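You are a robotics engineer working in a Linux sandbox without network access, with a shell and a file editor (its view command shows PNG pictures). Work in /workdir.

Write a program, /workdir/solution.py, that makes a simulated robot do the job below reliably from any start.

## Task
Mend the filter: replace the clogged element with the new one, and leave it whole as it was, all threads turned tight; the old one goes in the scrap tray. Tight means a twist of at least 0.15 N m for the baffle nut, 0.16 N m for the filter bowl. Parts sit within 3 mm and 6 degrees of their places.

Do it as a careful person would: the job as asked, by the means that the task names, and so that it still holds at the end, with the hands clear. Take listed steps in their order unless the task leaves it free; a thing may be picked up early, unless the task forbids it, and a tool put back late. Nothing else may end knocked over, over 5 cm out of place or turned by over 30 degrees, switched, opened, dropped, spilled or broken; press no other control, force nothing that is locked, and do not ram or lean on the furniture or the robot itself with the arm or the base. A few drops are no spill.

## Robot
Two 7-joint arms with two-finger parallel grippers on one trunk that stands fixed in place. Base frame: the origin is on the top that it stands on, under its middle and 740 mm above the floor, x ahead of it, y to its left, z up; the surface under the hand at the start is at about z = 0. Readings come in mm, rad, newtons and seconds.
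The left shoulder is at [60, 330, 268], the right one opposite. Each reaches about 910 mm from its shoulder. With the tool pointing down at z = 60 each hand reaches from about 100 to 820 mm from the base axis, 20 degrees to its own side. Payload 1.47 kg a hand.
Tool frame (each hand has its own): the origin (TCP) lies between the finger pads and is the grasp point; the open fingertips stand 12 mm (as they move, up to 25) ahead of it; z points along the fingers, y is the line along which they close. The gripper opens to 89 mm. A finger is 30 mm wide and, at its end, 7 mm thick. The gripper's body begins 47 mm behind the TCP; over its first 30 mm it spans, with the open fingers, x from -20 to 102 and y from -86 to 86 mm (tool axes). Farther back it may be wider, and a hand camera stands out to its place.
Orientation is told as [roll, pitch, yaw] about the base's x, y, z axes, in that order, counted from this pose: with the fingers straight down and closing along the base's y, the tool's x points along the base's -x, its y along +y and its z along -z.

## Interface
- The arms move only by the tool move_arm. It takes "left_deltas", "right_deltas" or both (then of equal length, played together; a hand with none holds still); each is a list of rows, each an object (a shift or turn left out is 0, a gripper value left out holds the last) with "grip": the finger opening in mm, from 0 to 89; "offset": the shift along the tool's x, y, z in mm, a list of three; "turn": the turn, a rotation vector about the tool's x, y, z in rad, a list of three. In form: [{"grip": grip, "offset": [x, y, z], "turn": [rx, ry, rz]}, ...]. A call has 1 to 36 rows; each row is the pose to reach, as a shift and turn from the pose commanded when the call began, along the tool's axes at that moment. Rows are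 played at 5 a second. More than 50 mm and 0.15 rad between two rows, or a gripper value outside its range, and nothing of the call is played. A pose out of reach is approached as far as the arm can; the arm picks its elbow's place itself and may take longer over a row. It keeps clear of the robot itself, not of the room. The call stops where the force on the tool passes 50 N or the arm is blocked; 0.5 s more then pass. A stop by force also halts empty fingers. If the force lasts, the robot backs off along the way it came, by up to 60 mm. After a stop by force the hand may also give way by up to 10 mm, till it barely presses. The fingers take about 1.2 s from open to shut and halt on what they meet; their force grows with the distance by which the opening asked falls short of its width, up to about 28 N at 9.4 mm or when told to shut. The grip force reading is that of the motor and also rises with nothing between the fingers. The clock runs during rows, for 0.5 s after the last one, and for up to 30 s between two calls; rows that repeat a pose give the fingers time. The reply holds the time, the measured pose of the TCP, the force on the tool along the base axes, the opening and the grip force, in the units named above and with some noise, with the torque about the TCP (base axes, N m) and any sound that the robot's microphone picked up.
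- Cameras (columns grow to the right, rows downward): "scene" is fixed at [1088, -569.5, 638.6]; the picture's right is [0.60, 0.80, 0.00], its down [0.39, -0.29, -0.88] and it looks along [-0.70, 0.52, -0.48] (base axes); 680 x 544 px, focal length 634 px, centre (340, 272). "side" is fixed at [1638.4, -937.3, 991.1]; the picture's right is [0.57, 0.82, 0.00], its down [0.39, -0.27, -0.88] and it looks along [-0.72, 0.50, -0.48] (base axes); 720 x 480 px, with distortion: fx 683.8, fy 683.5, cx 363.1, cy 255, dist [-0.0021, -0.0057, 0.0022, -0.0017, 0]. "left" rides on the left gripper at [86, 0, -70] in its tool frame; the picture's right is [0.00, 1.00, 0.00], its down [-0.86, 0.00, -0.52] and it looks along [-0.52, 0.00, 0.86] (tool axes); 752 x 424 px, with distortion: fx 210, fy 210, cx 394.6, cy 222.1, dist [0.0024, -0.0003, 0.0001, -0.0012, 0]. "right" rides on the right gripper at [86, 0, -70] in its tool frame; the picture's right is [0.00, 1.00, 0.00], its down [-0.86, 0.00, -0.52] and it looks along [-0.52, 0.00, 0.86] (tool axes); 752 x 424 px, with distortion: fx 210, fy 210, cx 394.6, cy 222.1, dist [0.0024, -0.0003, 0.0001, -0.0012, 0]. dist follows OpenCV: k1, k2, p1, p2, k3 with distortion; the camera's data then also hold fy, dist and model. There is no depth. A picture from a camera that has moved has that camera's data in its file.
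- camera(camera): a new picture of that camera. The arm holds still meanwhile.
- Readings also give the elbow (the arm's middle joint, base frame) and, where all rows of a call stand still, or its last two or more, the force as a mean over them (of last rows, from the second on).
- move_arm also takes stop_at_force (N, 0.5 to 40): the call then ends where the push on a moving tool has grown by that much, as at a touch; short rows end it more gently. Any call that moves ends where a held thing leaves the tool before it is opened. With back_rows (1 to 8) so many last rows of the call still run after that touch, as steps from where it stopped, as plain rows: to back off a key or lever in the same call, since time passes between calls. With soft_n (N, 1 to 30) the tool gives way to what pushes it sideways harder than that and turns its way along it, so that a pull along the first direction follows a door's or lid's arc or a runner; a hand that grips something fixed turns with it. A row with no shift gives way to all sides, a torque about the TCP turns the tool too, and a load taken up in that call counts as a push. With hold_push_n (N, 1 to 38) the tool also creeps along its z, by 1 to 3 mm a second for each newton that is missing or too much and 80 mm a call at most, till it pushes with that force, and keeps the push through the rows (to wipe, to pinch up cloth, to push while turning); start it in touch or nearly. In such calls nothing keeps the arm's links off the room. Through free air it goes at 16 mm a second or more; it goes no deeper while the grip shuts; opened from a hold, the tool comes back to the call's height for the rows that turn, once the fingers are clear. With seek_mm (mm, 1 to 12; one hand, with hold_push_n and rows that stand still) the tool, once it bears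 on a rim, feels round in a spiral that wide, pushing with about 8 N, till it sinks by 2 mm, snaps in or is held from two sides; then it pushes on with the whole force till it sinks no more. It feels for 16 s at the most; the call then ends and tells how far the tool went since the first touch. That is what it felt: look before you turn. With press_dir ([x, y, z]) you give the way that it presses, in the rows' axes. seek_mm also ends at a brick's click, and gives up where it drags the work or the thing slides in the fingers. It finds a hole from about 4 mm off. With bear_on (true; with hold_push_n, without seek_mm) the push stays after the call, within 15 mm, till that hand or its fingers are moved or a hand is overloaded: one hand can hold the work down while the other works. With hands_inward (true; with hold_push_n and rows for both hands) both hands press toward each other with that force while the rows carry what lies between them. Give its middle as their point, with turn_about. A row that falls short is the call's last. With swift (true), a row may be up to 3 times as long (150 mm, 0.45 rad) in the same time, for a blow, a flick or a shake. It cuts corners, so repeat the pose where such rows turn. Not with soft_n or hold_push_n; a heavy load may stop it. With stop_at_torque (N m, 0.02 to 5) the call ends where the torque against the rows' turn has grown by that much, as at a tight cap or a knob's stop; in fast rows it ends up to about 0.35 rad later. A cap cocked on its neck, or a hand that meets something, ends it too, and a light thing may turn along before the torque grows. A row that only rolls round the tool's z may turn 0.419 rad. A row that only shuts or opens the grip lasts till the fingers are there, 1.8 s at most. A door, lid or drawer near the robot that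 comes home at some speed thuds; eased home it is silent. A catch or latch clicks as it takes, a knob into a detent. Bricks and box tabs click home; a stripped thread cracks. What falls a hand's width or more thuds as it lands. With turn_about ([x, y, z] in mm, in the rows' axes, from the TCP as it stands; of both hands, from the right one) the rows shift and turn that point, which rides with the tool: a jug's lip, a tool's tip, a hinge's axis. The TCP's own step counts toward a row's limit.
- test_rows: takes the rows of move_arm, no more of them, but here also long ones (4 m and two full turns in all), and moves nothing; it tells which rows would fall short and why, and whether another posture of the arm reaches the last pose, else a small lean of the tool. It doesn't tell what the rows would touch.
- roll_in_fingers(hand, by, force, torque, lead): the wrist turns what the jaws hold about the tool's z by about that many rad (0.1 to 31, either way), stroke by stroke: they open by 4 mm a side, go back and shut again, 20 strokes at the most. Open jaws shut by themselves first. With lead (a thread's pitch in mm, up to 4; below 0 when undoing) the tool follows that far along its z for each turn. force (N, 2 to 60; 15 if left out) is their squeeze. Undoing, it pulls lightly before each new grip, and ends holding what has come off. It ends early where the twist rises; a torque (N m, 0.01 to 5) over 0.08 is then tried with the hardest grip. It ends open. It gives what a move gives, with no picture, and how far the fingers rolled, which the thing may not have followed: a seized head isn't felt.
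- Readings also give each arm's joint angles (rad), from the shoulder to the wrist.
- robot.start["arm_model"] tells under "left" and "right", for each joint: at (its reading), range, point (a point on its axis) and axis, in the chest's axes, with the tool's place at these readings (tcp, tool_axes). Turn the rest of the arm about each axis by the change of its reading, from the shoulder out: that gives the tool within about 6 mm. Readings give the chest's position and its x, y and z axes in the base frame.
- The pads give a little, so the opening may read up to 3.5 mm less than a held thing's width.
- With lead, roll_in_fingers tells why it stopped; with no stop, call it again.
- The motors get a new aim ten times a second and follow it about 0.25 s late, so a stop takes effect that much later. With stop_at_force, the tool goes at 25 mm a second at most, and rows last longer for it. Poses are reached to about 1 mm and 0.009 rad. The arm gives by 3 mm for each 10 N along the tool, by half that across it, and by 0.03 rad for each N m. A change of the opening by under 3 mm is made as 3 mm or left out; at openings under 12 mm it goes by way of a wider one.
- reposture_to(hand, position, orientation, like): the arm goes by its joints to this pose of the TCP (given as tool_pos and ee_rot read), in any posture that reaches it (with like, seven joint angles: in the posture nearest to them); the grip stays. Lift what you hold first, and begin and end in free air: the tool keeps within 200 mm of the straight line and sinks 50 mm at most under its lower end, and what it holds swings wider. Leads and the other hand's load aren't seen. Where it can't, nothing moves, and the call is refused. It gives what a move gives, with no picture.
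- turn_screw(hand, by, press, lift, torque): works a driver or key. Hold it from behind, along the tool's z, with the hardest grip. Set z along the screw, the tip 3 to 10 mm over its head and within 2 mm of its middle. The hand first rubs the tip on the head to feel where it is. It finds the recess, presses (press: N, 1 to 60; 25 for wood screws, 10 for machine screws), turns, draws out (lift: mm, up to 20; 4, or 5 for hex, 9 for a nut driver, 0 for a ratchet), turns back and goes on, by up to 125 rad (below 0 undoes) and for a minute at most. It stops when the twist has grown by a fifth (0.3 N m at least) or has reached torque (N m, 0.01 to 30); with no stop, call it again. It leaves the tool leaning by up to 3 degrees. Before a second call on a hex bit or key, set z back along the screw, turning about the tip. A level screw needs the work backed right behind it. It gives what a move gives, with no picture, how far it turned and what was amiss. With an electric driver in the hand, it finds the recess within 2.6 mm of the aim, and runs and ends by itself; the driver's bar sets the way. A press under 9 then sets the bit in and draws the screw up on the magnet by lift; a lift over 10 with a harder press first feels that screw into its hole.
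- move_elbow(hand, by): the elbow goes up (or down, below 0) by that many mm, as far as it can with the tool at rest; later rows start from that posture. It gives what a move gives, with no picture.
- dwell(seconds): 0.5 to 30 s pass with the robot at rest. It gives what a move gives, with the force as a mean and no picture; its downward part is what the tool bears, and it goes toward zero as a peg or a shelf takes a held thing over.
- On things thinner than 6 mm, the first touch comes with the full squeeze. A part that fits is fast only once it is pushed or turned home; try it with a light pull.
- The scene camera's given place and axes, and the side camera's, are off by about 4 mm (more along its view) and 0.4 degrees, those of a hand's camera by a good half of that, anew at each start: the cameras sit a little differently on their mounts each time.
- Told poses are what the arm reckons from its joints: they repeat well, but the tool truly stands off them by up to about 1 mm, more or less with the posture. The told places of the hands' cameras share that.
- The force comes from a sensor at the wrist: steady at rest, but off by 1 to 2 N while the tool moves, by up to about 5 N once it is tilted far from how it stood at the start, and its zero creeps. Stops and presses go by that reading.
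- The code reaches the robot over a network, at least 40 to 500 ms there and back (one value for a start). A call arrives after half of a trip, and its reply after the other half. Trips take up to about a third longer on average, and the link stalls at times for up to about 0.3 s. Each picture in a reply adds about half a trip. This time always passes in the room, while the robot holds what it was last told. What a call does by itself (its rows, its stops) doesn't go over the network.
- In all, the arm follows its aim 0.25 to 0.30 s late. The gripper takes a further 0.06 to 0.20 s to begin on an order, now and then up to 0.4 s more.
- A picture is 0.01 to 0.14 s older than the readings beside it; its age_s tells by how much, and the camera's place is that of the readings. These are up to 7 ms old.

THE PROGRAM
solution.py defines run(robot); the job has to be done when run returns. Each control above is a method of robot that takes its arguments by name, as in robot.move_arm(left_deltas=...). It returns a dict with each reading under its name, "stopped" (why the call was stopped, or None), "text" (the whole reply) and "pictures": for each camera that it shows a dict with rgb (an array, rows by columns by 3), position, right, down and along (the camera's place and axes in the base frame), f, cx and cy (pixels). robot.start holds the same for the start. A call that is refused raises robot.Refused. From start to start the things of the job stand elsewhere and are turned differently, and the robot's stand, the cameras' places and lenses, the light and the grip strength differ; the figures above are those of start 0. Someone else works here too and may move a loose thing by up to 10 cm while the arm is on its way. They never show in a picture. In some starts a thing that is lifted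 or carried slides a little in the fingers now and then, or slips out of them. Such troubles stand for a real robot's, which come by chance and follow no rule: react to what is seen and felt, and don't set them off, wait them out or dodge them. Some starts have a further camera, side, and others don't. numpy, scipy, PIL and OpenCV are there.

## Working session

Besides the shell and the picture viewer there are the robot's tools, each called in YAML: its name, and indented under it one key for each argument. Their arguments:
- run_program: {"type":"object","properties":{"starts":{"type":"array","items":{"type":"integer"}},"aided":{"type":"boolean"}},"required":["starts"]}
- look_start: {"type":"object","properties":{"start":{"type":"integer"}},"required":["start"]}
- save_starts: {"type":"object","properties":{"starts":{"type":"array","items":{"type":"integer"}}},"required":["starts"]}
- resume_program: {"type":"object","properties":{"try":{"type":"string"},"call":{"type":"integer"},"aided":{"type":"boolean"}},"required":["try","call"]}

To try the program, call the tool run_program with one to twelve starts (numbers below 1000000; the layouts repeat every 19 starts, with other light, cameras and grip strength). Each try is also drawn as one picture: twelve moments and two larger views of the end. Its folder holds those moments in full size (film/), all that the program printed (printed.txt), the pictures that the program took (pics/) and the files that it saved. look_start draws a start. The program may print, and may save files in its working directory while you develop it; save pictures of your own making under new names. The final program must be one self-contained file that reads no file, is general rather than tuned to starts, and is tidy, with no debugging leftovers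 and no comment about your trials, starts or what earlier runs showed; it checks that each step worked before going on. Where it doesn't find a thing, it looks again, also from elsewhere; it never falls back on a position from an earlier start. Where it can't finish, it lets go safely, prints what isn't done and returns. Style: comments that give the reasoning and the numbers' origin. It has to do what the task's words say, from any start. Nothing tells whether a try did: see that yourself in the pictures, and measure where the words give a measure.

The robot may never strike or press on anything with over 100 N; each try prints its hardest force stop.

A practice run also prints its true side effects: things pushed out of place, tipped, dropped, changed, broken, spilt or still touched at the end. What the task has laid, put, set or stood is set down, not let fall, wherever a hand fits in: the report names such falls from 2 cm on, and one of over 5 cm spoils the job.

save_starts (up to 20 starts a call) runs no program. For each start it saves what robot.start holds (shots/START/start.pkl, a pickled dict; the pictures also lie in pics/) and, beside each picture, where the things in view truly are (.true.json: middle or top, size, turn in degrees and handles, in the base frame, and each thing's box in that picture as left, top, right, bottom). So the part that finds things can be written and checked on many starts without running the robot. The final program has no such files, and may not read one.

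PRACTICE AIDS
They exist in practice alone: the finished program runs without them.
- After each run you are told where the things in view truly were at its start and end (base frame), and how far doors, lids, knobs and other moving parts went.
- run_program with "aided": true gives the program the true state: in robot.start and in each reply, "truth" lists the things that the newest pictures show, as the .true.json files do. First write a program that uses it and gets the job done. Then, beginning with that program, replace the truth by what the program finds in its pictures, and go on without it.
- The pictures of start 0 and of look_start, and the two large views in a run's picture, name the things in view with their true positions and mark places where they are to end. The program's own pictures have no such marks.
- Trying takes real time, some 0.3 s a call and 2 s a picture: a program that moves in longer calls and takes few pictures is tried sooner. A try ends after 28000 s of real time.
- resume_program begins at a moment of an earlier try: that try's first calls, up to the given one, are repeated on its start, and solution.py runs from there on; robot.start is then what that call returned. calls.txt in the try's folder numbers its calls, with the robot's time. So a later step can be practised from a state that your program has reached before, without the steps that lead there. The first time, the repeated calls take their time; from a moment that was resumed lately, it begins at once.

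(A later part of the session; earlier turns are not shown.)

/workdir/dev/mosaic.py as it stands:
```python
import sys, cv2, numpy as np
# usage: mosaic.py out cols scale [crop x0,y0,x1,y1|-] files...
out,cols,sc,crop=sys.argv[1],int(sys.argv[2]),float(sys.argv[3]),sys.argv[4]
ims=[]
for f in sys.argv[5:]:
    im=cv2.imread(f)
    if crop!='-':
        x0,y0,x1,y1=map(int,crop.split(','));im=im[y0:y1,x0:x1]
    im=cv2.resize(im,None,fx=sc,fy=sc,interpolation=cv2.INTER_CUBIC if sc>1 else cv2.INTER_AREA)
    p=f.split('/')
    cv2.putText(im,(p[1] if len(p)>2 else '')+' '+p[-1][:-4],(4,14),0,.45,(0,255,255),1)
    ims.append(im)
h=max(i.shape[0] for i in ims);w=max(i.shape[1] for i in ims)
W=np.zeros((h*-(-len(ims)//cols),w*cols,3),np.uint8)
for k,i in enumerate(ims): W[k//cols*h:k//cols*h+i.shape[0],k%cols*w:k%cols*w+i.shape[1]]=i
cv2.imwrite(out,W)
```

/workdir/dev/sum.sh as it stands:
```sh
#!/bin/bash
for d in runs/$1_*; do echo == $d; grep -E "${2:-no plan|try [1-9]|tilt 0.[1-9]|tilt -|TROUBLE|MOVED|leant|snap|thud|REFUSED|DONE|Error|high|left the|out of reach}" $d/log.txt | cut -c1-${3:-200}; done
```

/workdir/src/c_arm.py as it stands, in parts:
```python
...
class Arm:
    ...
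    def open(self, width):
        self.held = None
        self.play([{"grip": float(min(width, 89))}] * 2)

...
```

run_program:
  starts: [19,21,22,23,24,26,27,28]
  aided: true

```text
start 19: the program ran to its end; ended at 112 s after 82 calls; force stops 0; side effects: none; picture: runs/019_start19/film.png
truly, at the start (base frame, mm): new element middle [647.0, -43.0, 17.0], turned 54.0 degrees; baffle nut middle [500.0, -57.0, 103.0], turned 0.0 degrees; filter bowl middle [500.0, -57.0, 101.0], turned 0.0 degrees; bowl guard middle [500.0, -57.0, 82.0], turned 0.0 degrees; clogged element middle [500.0, -57.0, 79.0], turned 0.0 degrees; filter scrap top [199.0, -135.0, 4.0], turned 12.0 degrees; leaflet middle [623.0, 190.0, 133.0], turned -4.0 degrees; scrap tray middle [199.0, -135.0, 15.0], turned 12.0 degrees
truly, at the end (base frame, mm): new element middle [200.0, -134.0, 21.0], turned 30.0 degrees; baffle nut middle [500.0, -57.0, 103.0], turned 0.0 degrees; filter bowl middle [500.0, -57.0, 101.0], turned 0.0 degrees; bowl guard middle [500.0, -57.0, 82.0], turned 0.0 degrees; clogged element middle [500.0, -57.0, 79.0], turned 0.0 degrees; filter scrap top [199.0, -135.0, 4.0], turned 12.0 degrees; leaflet middle [623.0, 190.0, 133.0], turned -4.0 degrees; scrap tray middle [199.0, -135.0, 15.0], turned 12.0 degrees
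DONE

start 21: the program ran to its end; ended at 135 s after 85 calls; force stops 0; side effects: none; picture: runs/019_start21/film.png
truly, at the start (base frame, mm): new element middle [496.0, 158.0, 17.0], turned -33.0 degrees; baffle nut middle [600.0, 57.0, 103.0], turned 180.0 degrees; filter bowl middle [600.0, 57.0, 101.0], turned 180.0 degrees; bowl guard middle [600.0, 57.0, 82.0], turned 180.0 degrees; clogged element middle [600.0, 57.0, 79.0], turned 180.0 degrees; filter scrap top [767.0, 48.0, 4.0], turned -174.0 degrees
truly, at the end (base frame, mm): new element middle [752.0, 47.0, 21.0], turned -96.0 degrees; baffle nut middle [600.0, 57.0, 103.0], turned 180.0 degrees; filter bowl middle [600.0, 57.0, 101.0], turned 180.0 degrees; bowl guard middle [600.0, 57.0, 82.0], turned 180.0 degrees; clogged element middle [600.0, 57.0, 79.0], turned 180.0 degrees; filter scrap top [768.0, 48.0, 4.0], turned -174.0 degrees; scrap tray middle [768.0, 48.0, 15.0], turned -174.0 degrees; leaflet middle [695.0, -309.0, 133.0], turned 176.0 degrees
DONE

start 22: the program ran to its end; ended at 111 s after 79 calls; force stops 0; side effects: none; picture: runs/019_start22/film.png
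truly, at the start (base frame, mm): new element middle [369.0, -247.0, 17.0], turned -152.0 degrees; baffle nut middle [172.0, -182.0, 103.0], turned -45.0 degrees; filter bowl middle [172.0, -182.0, 101.0], turned -45.0 degrees; bowl guard middle [172.0, -182.0, 82.0], turned -45.0 degrees; clogged element middle [172.0, -182.0, 79.0], turned -45.0 degrees; filter scrap top [108.0, 106.0, 4.0], turned -74.0 degrees; leaflet middle [474.0, 41.0, 133.0], turned -48.0 degrees
truly, at the end (base frame, mm): new element middle [108.0, 106.0, 21.0], turned -30.0 degrees; baffle nut middle [172.0, -182.0, 103.0], turned -45.0 degrees; filter bowl middle [172.0, -182.0, 101.0], turned -45.0 degrees; bowl guard middle [172.0, -182.0, 82.0], turned -63.0 degrees; clogged element middle [172.0, -182.0, 79.0], turned -45.0 degrees; filter scrap top [108.0, 106.0, 4.0], turned -74.0 degrees; scrap tray middle [108.0, 106.0, 15.0], turned -74.0 degrees; leaflet middle [474.0, 41.0, 133.0], turned -48.0 degrees
DONE

start 23: the program ran to its end; ended at 143 s after 91 calls; force stops 0; side effects: none; picture: runs/019_start23/film.png
truly, at the start (base frame, mm): new element middle [424.0, -161.0, 17.0], turned 67.0 degrees; baffle nut middle [313.0, -182.0, 103.0], turned -45.0 degrees; filter bowl middle [313.0, -182.0, 101.0], turned -45.0 degrees; bowl guard middle [313.0, -182.0, 82.0], turned -45.0 degrees; clogged element middle [313.0, -182.0, 79.0], turned -45.0 degrees; filter scrap top [154.0, 95.0, 4.0], turned -23.0 degrees; leaflet middle [524.0, 116.0, 133.0], turned -65.0 degrees; scrap tray middle [154.0, 95.0, 15.0], turned -23.0 degrees
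truly, at the end (base frame, mm): new element middle [155.0, 97.0, 21.0], turned 101.0 degrees; baffle nut middle [313.0, -182.0, 103.0], turned -45.0 degrees; filter bowl middle [313.0, -182.0, 101.0], turned -45.0 degrees; bowl guard middle [313.0, -182.0, 83.0], turned -41.0 degrees; clogged element middle [313.0, -182.0, 79.0], turned -45.0 degrees; filter scrap top [154.0, 95.0, 4.0], turned -23.0 degrees; scrap tray middle [154.0, 95.0, 15.0], turned -23.0 degrees; leaflet middle [524.0, 116.0, 133.0], turned -65.0 degrees
DONE

start 24: the program ran to its end; ended at 79 s after 57 calls; force stops 0; side effects: none; picture: runs/019_start24/film.png
truly, at the start (base frame, mm): new element middle [488.0, -53.0, 17.0], turned -142.0 degrees; baffle nut middle [600.0, 57.0, 103.0], turned 180.0 degrees; filter bowl middle [600.0, 57.0, 101.0], turned 180.0 degrees; bowl guard middle [600.0, 57.0, 82.0], turned 180.0 degrees; clogged element middle [600.0, 57.0, 79.0], turned 180.0 degrees; filter scrap top [832.0, 154.0, 4.0], turned 147.0 degrees
truly, at the end (base frame, mm): new element middle [869.0, 165.0, 17.0], turned 112.0 degrees; baffle nut middle [600.0, 57.0, 103.0], turned 180.0 degrees; filter bowl middle [600.0, 57.0, 101.0], turned 180.0 degrees; bowl guard middle [602.0, 187.0, 32.0], turned -168.0 degrees; clogged element middle [600.0, 57.0, 79.0], turned 180.0 degrees; filter scrap top [832.0, 154.0, 4.0], turned 147.0 degrees; scrap tray middle [832.0, 154.0, 15.0], turned 147.0 degrees; leaflet middle [720.0, -240.0, 133.0], turned 173.0 degrees
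TROUBLE stopped on the way
MOVED new element [806.0, 163.0, 208.0] -> [870.0, 164.0, 17.0] 90 112.0

start 26: the program ran to its end; ended at 121 s after 85 calls; force stops 0; side effects: none; picture: runs/019_start26/film.png
truly, at the start (base frame, mm): new element middle [514.0, -351.0, 17.0], turned 170.0 degrees; baffle nut middle [278.0, -146.0, 103.0], turned -45.0 degrees; filter bowl middle [278.0, -146.0, 101.0], turned -45.0 degrees; bowl guard middle [278.0, -146.0, 82.0], turned -45.0 degrees; clogged element middle [278.0, -146.0, 79.0], turned -45.0 degrees; filter scrap top [180.0, 86.0, 4.0], turned -81.0 degrees; leaflet middle [510.0, 89.0, 133.0], turned -51.0 degrees
truly, at the end (base frame, mm): new element middle [180.0, 86.0, 21.0], turned -77.0 degrees; baffle nut middle [278.0, -146.0, 103.0], turned -45.0 degrees; filter bowl middle [278.0, -146.0, 101.0], turned -45.0 degrees; bowl guard middle [278.0, -146.0, 82.0], turned -46.0 degrees; clogged element middle [278.0, -146.0, 79.0], turned -45.0 degrees; filter scrap top [180.0, 86.0, 4.0], turned -81.0 degrees; scrap tray middle [180.0, 86.0, 15.0], turned -81.0 degrees; leaflet middle [510.0, 89.0, 133.0], turned -51.0 degrees
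DONE

start 27: the program ran to its end; ended at 119 s after 82 calls; force stops 0; side effects: none; picture: runs/019_start27/film.png
truly, at the start (base frame, mm): new element middle [538.0, 174.0, 17.0], turned -69.0 degrees; baffle nut middle [600.0, 57.0, 103.0], turned 180.0 degrees; filter bowl middle [600.0, 57.0, 101.0], turned 180.0 degrees; bowl guard middle [600.0, 57.0, 82.0], turned 180.0 degrees; clogged element middle [600.0, 57.0, 79.0], turned 180.0 degrees; filter scrap top [870.0, -4.0, 4.0], turned -173.0 degrees
truly, at the end (base frame, mm): new element middle [875.0, 6.0, 21.0], turned -160.0 degrees; baffle nut middle [600.0, 57.0, 103.0], turned 180.0 degrees; filter bowl middle [600.0, 57.0, 101.0], turned 180.0 degrees; bowl guard middle [600.0, 57.0, 82.0], turned 180.0 degrees; clogged element middle [600.0, 57.0, 79.0], turned 180.0 degrees; filter scrap top [870.0, -4.0, 4.0], turned -173.0 degrees; leaflet middle [736.0, -218.0, 133.0], turned 179.0 degrees; scrap tray middle [870.0, -4.0, 15.0], turned -173.0 degrees
MOVED new element [863.0, -30.0, 91.0] -> [875.0, 6.0, 21.0] 0 -160.0
DONE

start 28: the program ran to its end; ended at 143 s after 82 calls; force stops 0; side effects: none; picture: runs/019_start28/film.png
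truly, at the start (base frame, mm): new element middle [618.0, -50.0, 17.0], turned -48.0 degrees; baffle nut middle [600.0, 57.0, 103.0], turned 180.0 degrees; filter bowl middle [600.0, 57.0, 101.0], turned 180.0 degrees; bowl guard middle [600.0, 57.0, 82.0], turned 180.0 degrees; clogged element middle [600.0, 57.0, 79.0], turned 180.0 degrees; filter scrap top [783.0, 122.0, 4.0], turned 161.0 degrees; leaflet middle [592.0, -322.0, 133.0], turned -171.0 degrees
truly, at the end (base frame, mm): new element middle [768.0, 129.0, 21.0], turned 17.0 degrees; baffle nut middle [600.0, 57.0, 103.0], turned 180.0 degrees; filter bowl middle [600.0, 57.0, 101.0], turned 180.0 degrees; bowl guard middle [600.0, 57.0, 82.0], turned -180.0 degrees; clogged element middle [600.0, 57.0, 79.0], turned 180.0 degrees; filter scrap top [784.0, 122.0, 4.0], turned 161.0 degrees; scrap tray middle [784.0, 122.0, 15.0], turned 161.0 degrees; leaflet middle [592.0, -322.0, 133.0], turned -171.0 degrees
DONE
```

```bash
cd /workdir; dev/sum.sh 019 "no plan|try [1-9]|tilt 0.[1-9]|tilt -|leant|thud|REFUSED|Error|left the|out of reach"
```

```text
== runs/019_start19
== runs/019_start21
   plan left try 0 of 99 room 19 psi 3.75 tilt 0.26 r 737
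== runs/019_start22
== runs/019_start23
== runs/019_start24
   plan left try 1 of 78 room 14 psi 3.14 tilt 0.26 r 765
  73.5 l move [801.6, 163.9, 225.7, 2.94, 0.26] w=26.4 F=[-0.3, -0.1, 0.2] elb=(r760 rad285 out-9) rel=[-0.2  0.  18.3] tilt=15 ['left hand out of reach, approached as far as the arm can: row 29 (row 
  78.8 l move [800.0, 163.3, 231.6, 2.93, 0.26] w=88.8 F=[-0.2, -0.1, 0.2] elb=(r759 rad285 out-7) ['left hand out of reach, approached as far as the arm can: row 1 (row 1: the arm is stretched; short
== runs/019_start26
== runs/019_start27
   plan left try 0 of 3 room 6 psi 3.45 tilt 0.87 r 846
  68.5 l move [837.5, -8.0, 86.2, 3.04, 0.89] w=26.9 F=[-0.1, -0.3, 0.2] elb=(r848 rad283 out-87) rel=[-0.   0.6 17.6] tilt=51 ['the left forearm leant on something, up to 12 N']
  70.1 l move [842.5, -16.2, 93.5, 3.03, 0.92] w=26.9 F=[-0.1, -0.4, -0.4] elb=(r856 rad286 out-82) rel=[-0.3  1.1 18.7] tilt=53 ['the left forearm leant on something, up to 57 N', 'hardest press of b
  72.5 l move [847.9, -27.0, 101.4, 3.02, 0.97] w=26.9 F=[-0.1, -0.7, 0.1] elb=(r865 rad289 out-75) rel=[ 0.1  1.  18.6] tilt=56 ['the left forearm leant on something, up to 59 N', 'hardest press of b
  73.8 l move [848.3, -27.0, 102.7, 3.01, 0.97] w=37.9 F=[0.3, 0.0, 0.2] elb=(r865 rad288 out-75) ['the left forearm leant on something, up to 7 N', 'hardest press of base, trunk or arm so far: 59 N',
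  75.4 l move [848.4, -26.6, 159.5, 3.01, 0.96] w=37.7 F=[0.3, -0.1, 0.0] elb=(r865 rad283 out-80) ['the left forearm leant on something, up to 7 N', 'hardest press of base, trunk or arm so far: 59 N'
== runs/019_start28
   plan left try 0 of 128 room 19 psi 3.14 tilt 0.26 r 724
```

```bash
cd /workdir && tail -19 runs/019_start23/log.txt | cut -c1-170; grep -B3 -A3 -m1 "leant" runs/019_start27/log.txt | cut -c1-330; grep -B2 -m1 "out of reach" runs/019_start24/log.txt | cut -c1-400; ls runs/019_start27/film; python3 dev/mosaic.py pics/m.png 2 0.8 - $(ls runs/019_start27/film/*.png | sed -n '7,8p')
```

```text
  113.3 r move [312.8, -182.0, 232.4, 3.67, 0.0] w=54.3 F=[0.1, -0.1, 0.0] elb=(r293 rad-129 out-41) rel=[ 0.   0.1 34.4] tilt=0 
  114.5 r move [313.0, -182.0, 233.2, 3.68, -0.01] w=54.3 F=[0.1, 0.0, -0.1] elb=(r293 rad-126 out-40) rel=[ 0.2  0.1 34.2] tilt=0 
  121.6 r move [314.0, -181.5, 117.6, 3.68, -0.0] w=54.3 F=[-0.5, 0.0, 1.2] elb=(r294 rad-74 out-31) rel=[-0.2  0.3 34.6] tilt=1 ["stopped in row 31 (right hand): the for
high bowl guard 0.9000000000000057
  122.8 r move [314.1, -181.7, 117.4, 3.68, -0.0] w=54.3 F=[-1.6, -0.2, 5.1] elb=(r294 rad-75 out-30) rel=[-0.1  0.2 34.4] tilt=0 
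  124.0 r move [314.1, -181.7, 117.3, 3.68, -0.0] w=54.3 F=[-2.1, 0.7, 7.0] elb=(r294 rad-75 out-30) rel=[-0.2  0.2 34.3] tilt=0 
  125.3 r move [314.3, -181.5, 117.3, 3.68, -0.0] w=54.3 F=[-3.3, -0.1, 9.8] elb=(r294 rad-75 out-30) rel=[-0.4  0.2 34.3] tilt=0 
  126.5 r move [314.3, -181.5, 117.2, 3.68, -0.0] w=54.3 F=[-5.5, -0.9, 14.4] elb=(r294 rad-74 out-30) rel=[-0.4  0.2 34.2] tilt=0 
  127.8 r move [314.3, -181.4, 117.1, 3.68, -0.0] w=54.3 F=[-6.7, -1.5, 16.9] elb=(r295 rad-74 out-30) rel=[-0.4  0.3 34.1] tilt=0 
  129.0 r move [314.6, -181.2, 116.2, 3.68, -0.0] w=54.3 F=[-6.8, -1.2, 17.8] elb=(r295 rad-73 out-30) rel=[-0.3 -0.6 33.2] tilt=1 
  130.3 r move [314.9, -180.8, 115.0, 3.68, -0.0] w=54.3 F=[-6.6, -1.4, 18.7] elb=(r295 rad-72 out-30) rel=[-0.8 -0.4 32. ] tilt=1 
  131.5 r move [315.3, -180.8, 113.6, 3.68, 0.0] w=54.3 F=[-5.7, 0.3, 18.1] elb=(r296 rad-71 out-30) rel=[-1.2 -0.6 30.6] tilt=1 
  132.7 r move [315.4, -180.4, 112.5, 3.68, 0.0] w=53.9 F=[-4.1, -1.5, 18.3] elb=(r296 rad-70 out-29) rel=[-1.6 -0.3 29.5] tilt=1 
  134.0 r move [315.8, -180.5, 110.3, 3.68, 0.0] w=53.9 F=[-3.0, 0.1, 17.8] elb=(r296 rad-68 out-30) rel=[-1.9 -0.6 27.3] tilt=1 
  135.2 r move [316.3, -180.2, 109.3, 3.68, 0.0] w=53.9 F=[-3.0, 0.4, 18.1] elb=(r297 rad-67 out-29) rel=[-3.   0.3 26.3] tilt=1 
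  136.4 r move [316.4, -180.4, 107.5, 3.68, 0.0] w=53.9 F=[-2.5, 0.6, 18.0] elb=(r297 rad-65 out-29) rel=[-3.   0.1 24.5] tilt=1 
  139.3 r move [315.9, -180.8, 107.7, 3.68, 0.0] w=74.8 F=[0.1, 0.1, 0.2] elb=(r296 rad-67 out-29) 
  141.9 r move [314.3, -181.6, 188.8, 3.68, -0.01] w=74.8 F=[0.2, 0.2, 0.2] elb=(r294 rad-113 out-37) 
DONE
  58.5 l move [537.9, 174.0, 35.0, 4.05, -0.01] w=26.9 F=[-0.1, -0.4, 0.4] elb=(r503 rad162 out-158) 
  60.1 l move [537.9, 174.3, 65.8, 4.05, -0.01] w=26.9 F=[-0.1, -0.2, -0.3] elb=(r503 rad148 out-152) rel=[-0.1  0.2 17.8] tilt=0 
   plan left try 0 of 3 room 6 psi 3.45 tilt 0.87 r 846
  68.5 l move [837.5, -8.0, 86.2, 3.04, 0.89] w=26.9 F=[-0.1, -0.3, 0.2] elb=(r848 rad283 out-87) rel=[-0.   0.6 17.6] tilt=51 ['the left forearm leant on something, up to 12 N']
  70.1 l move [842.5, -16.2, 93.5, 3.03, 0.92] w=26.9 F=[-0.1, -0.4, -0.4] elb=(r856 rad286 out-82) rel=[-0.3  1.1 18.7] tilt=53 ['the left forearm leant on something, up to 57 N', 'hardest press of base, trunk or arm so far: 56 N', 'stops so far: 1', 'stopped in row 4 (left hand): the arm was blocked (forearm on something outsi
  72.5 l move [847.9, -27.0, 101.4, 3.02, 0.97] w=26.9 F=[-0.1, -0.7, 0.1] elb=(r865 rad289 out-75) rel=[ 0.1  1.  18.6] tilt=56 ['the left forearm leant on something, up to 59 N', 'hardest press of base, trunk or arm so far: 59 N', 'stops so far: 2', 'stopped in row 9 (left hand): the arm was blocked (forearm on something outsi
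MOVED new element [863.0, -30.0, 91.0] -> [875.0, 6.0, 21.0] 0 -160.0
  66.1 l move [488.4, -53.0, 65.4, 3.33, 0.0] w=26.4 F=[-0.1, -0.1, 0.0] elb=(r575 rad197 out-129) rel=[ 0.6  0.  18.4] tilt=0 
   plan left try 1 of 78 room 14 psi 3.14 tilt 0.26 r 765
  73.5 l move [801.6, 163.9, 225.7, 2.94, 0.26] w=26.4 F=[-0.3, -0.1, 0.2] elb=(r760 rad285 out-9) rel=[-0.2  0.  18.3] tilt=15 ['left hand out of reach, approached as far as the arm can: row 29 (row 29: the arm is stretched; short by 5.0 mm and 0.0 rad)']
00_0s.png
01_13s.png
02_21s.png
03_33s.png
04_45s.png
05_51s.png
06_69s.png
07_74s.png
08_88s.png
09_104s.png
10_111s.png
11_119s.png
```

View /workdir/pics/m.png

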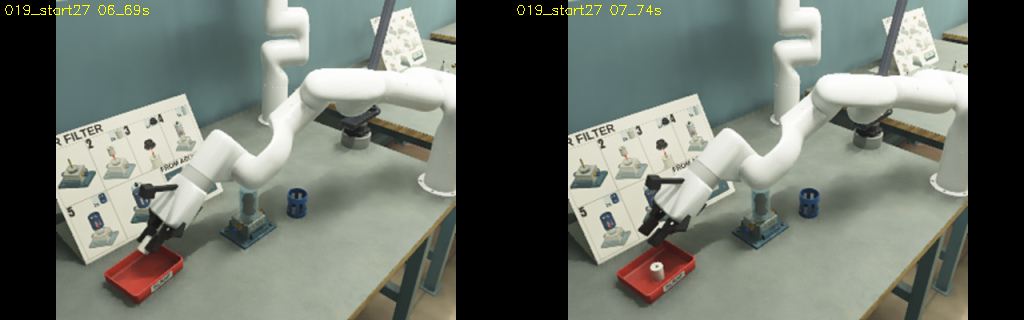

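```bash
cd /workdir
cat > dev/data.py <<'E'
import pickle, glob, numpy as np, cv2
def load(pattern):
    for d in sorted(glob.glob(f'/workdir/runs/{pattern}/shots.pkl')):
        yield d.split('/')[-2], pickle.load(open(d,'rb'))
def sheet(ims, cols, out='/workdir/pics/m.png', scale=1, rgb=True):
    ims=[cv2.resize(i,None,fx=scale,fy=scale,interpolation=cv2.INTER_AREA if scale<1 else cv2.INTER_CUBIC) if scale!=1 else i for i in ims]
    ims=[np.dstack([i]*3) if i.ndim==2 else i for i in ims]
    h=max(i.shape[0] for i in ims);w=max(i.shape[1] for i in ims)
    W=np.zeros((h*-(-len(ims)//cols),w*cols,3),np.uint8)
    for k,i in enumerate(ims): W[k//cols*h:k//cols*h+i.shape[0],k%cols*w:k%cols*w+i.shape[1]]=np.clip(i,0,255)
    cv2.imwrite(out,W[...,::-1] if rgb else W)
E
python3 - <<'E'
import sys; sys.path.insert(0,'dev')
from data import *
ims=[]
for n,S in load('019_*'):
    P=[s for s in S if s['tag']=='park' and s['cam']!='scene']; C=[s for s in S if s['tag']=='cal']
    if n[-2:] in ('19','22','23','24','26','28'): ims+= [P[0]['pic']['rgb'],P[1]['pic']['rgb'],C[0]['pic']['rgb']]
sheet(ims,3,scale=0.55)
E
```

```text
(no output)
```

View /workdir/pics/m.png

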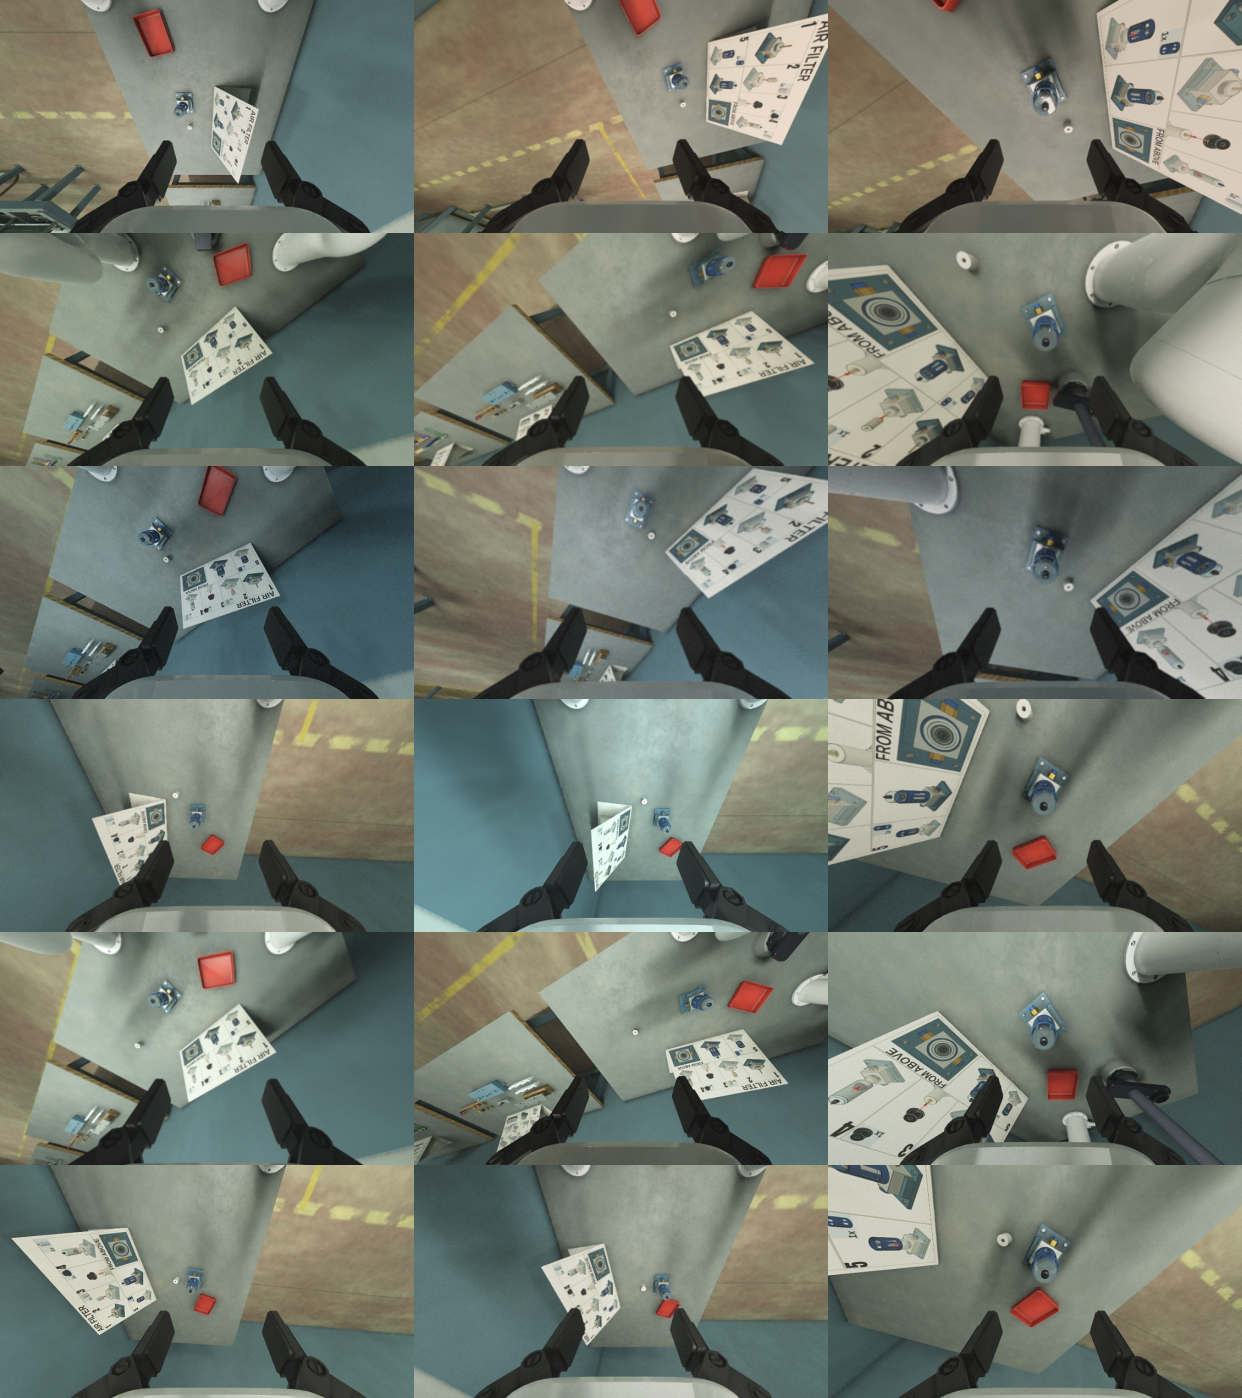

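```bash
cd /workdir && python3 - <<'E'
import sys; sys.path.insert(0,'dev')
from data import *
ims=[]
def crop(s,cy,h=70): return cv2.resize(s['pic']['rgb'][cy-h:cy+h,395-h:395+h],(400,400),interpolation=cv2.INTER_CUBIC)
for n,S in load('019_start2[26]'):
    C=[s for s in S if s['tag']=='cal']; ims+=[crop(C[3],215)]
n,S=next(load('014_start8'))
ims+=[crop(S[10],205),crop(S[14],195),crop(S[30],205,55),crop(S[26],220,35),crop(S[22],215,35),crop(S[34],215,55),crop(S[18],200,60)]
sheet([255*(i/255.)**0.7 for i in ims],3)
E
```

```text
(no output)
```

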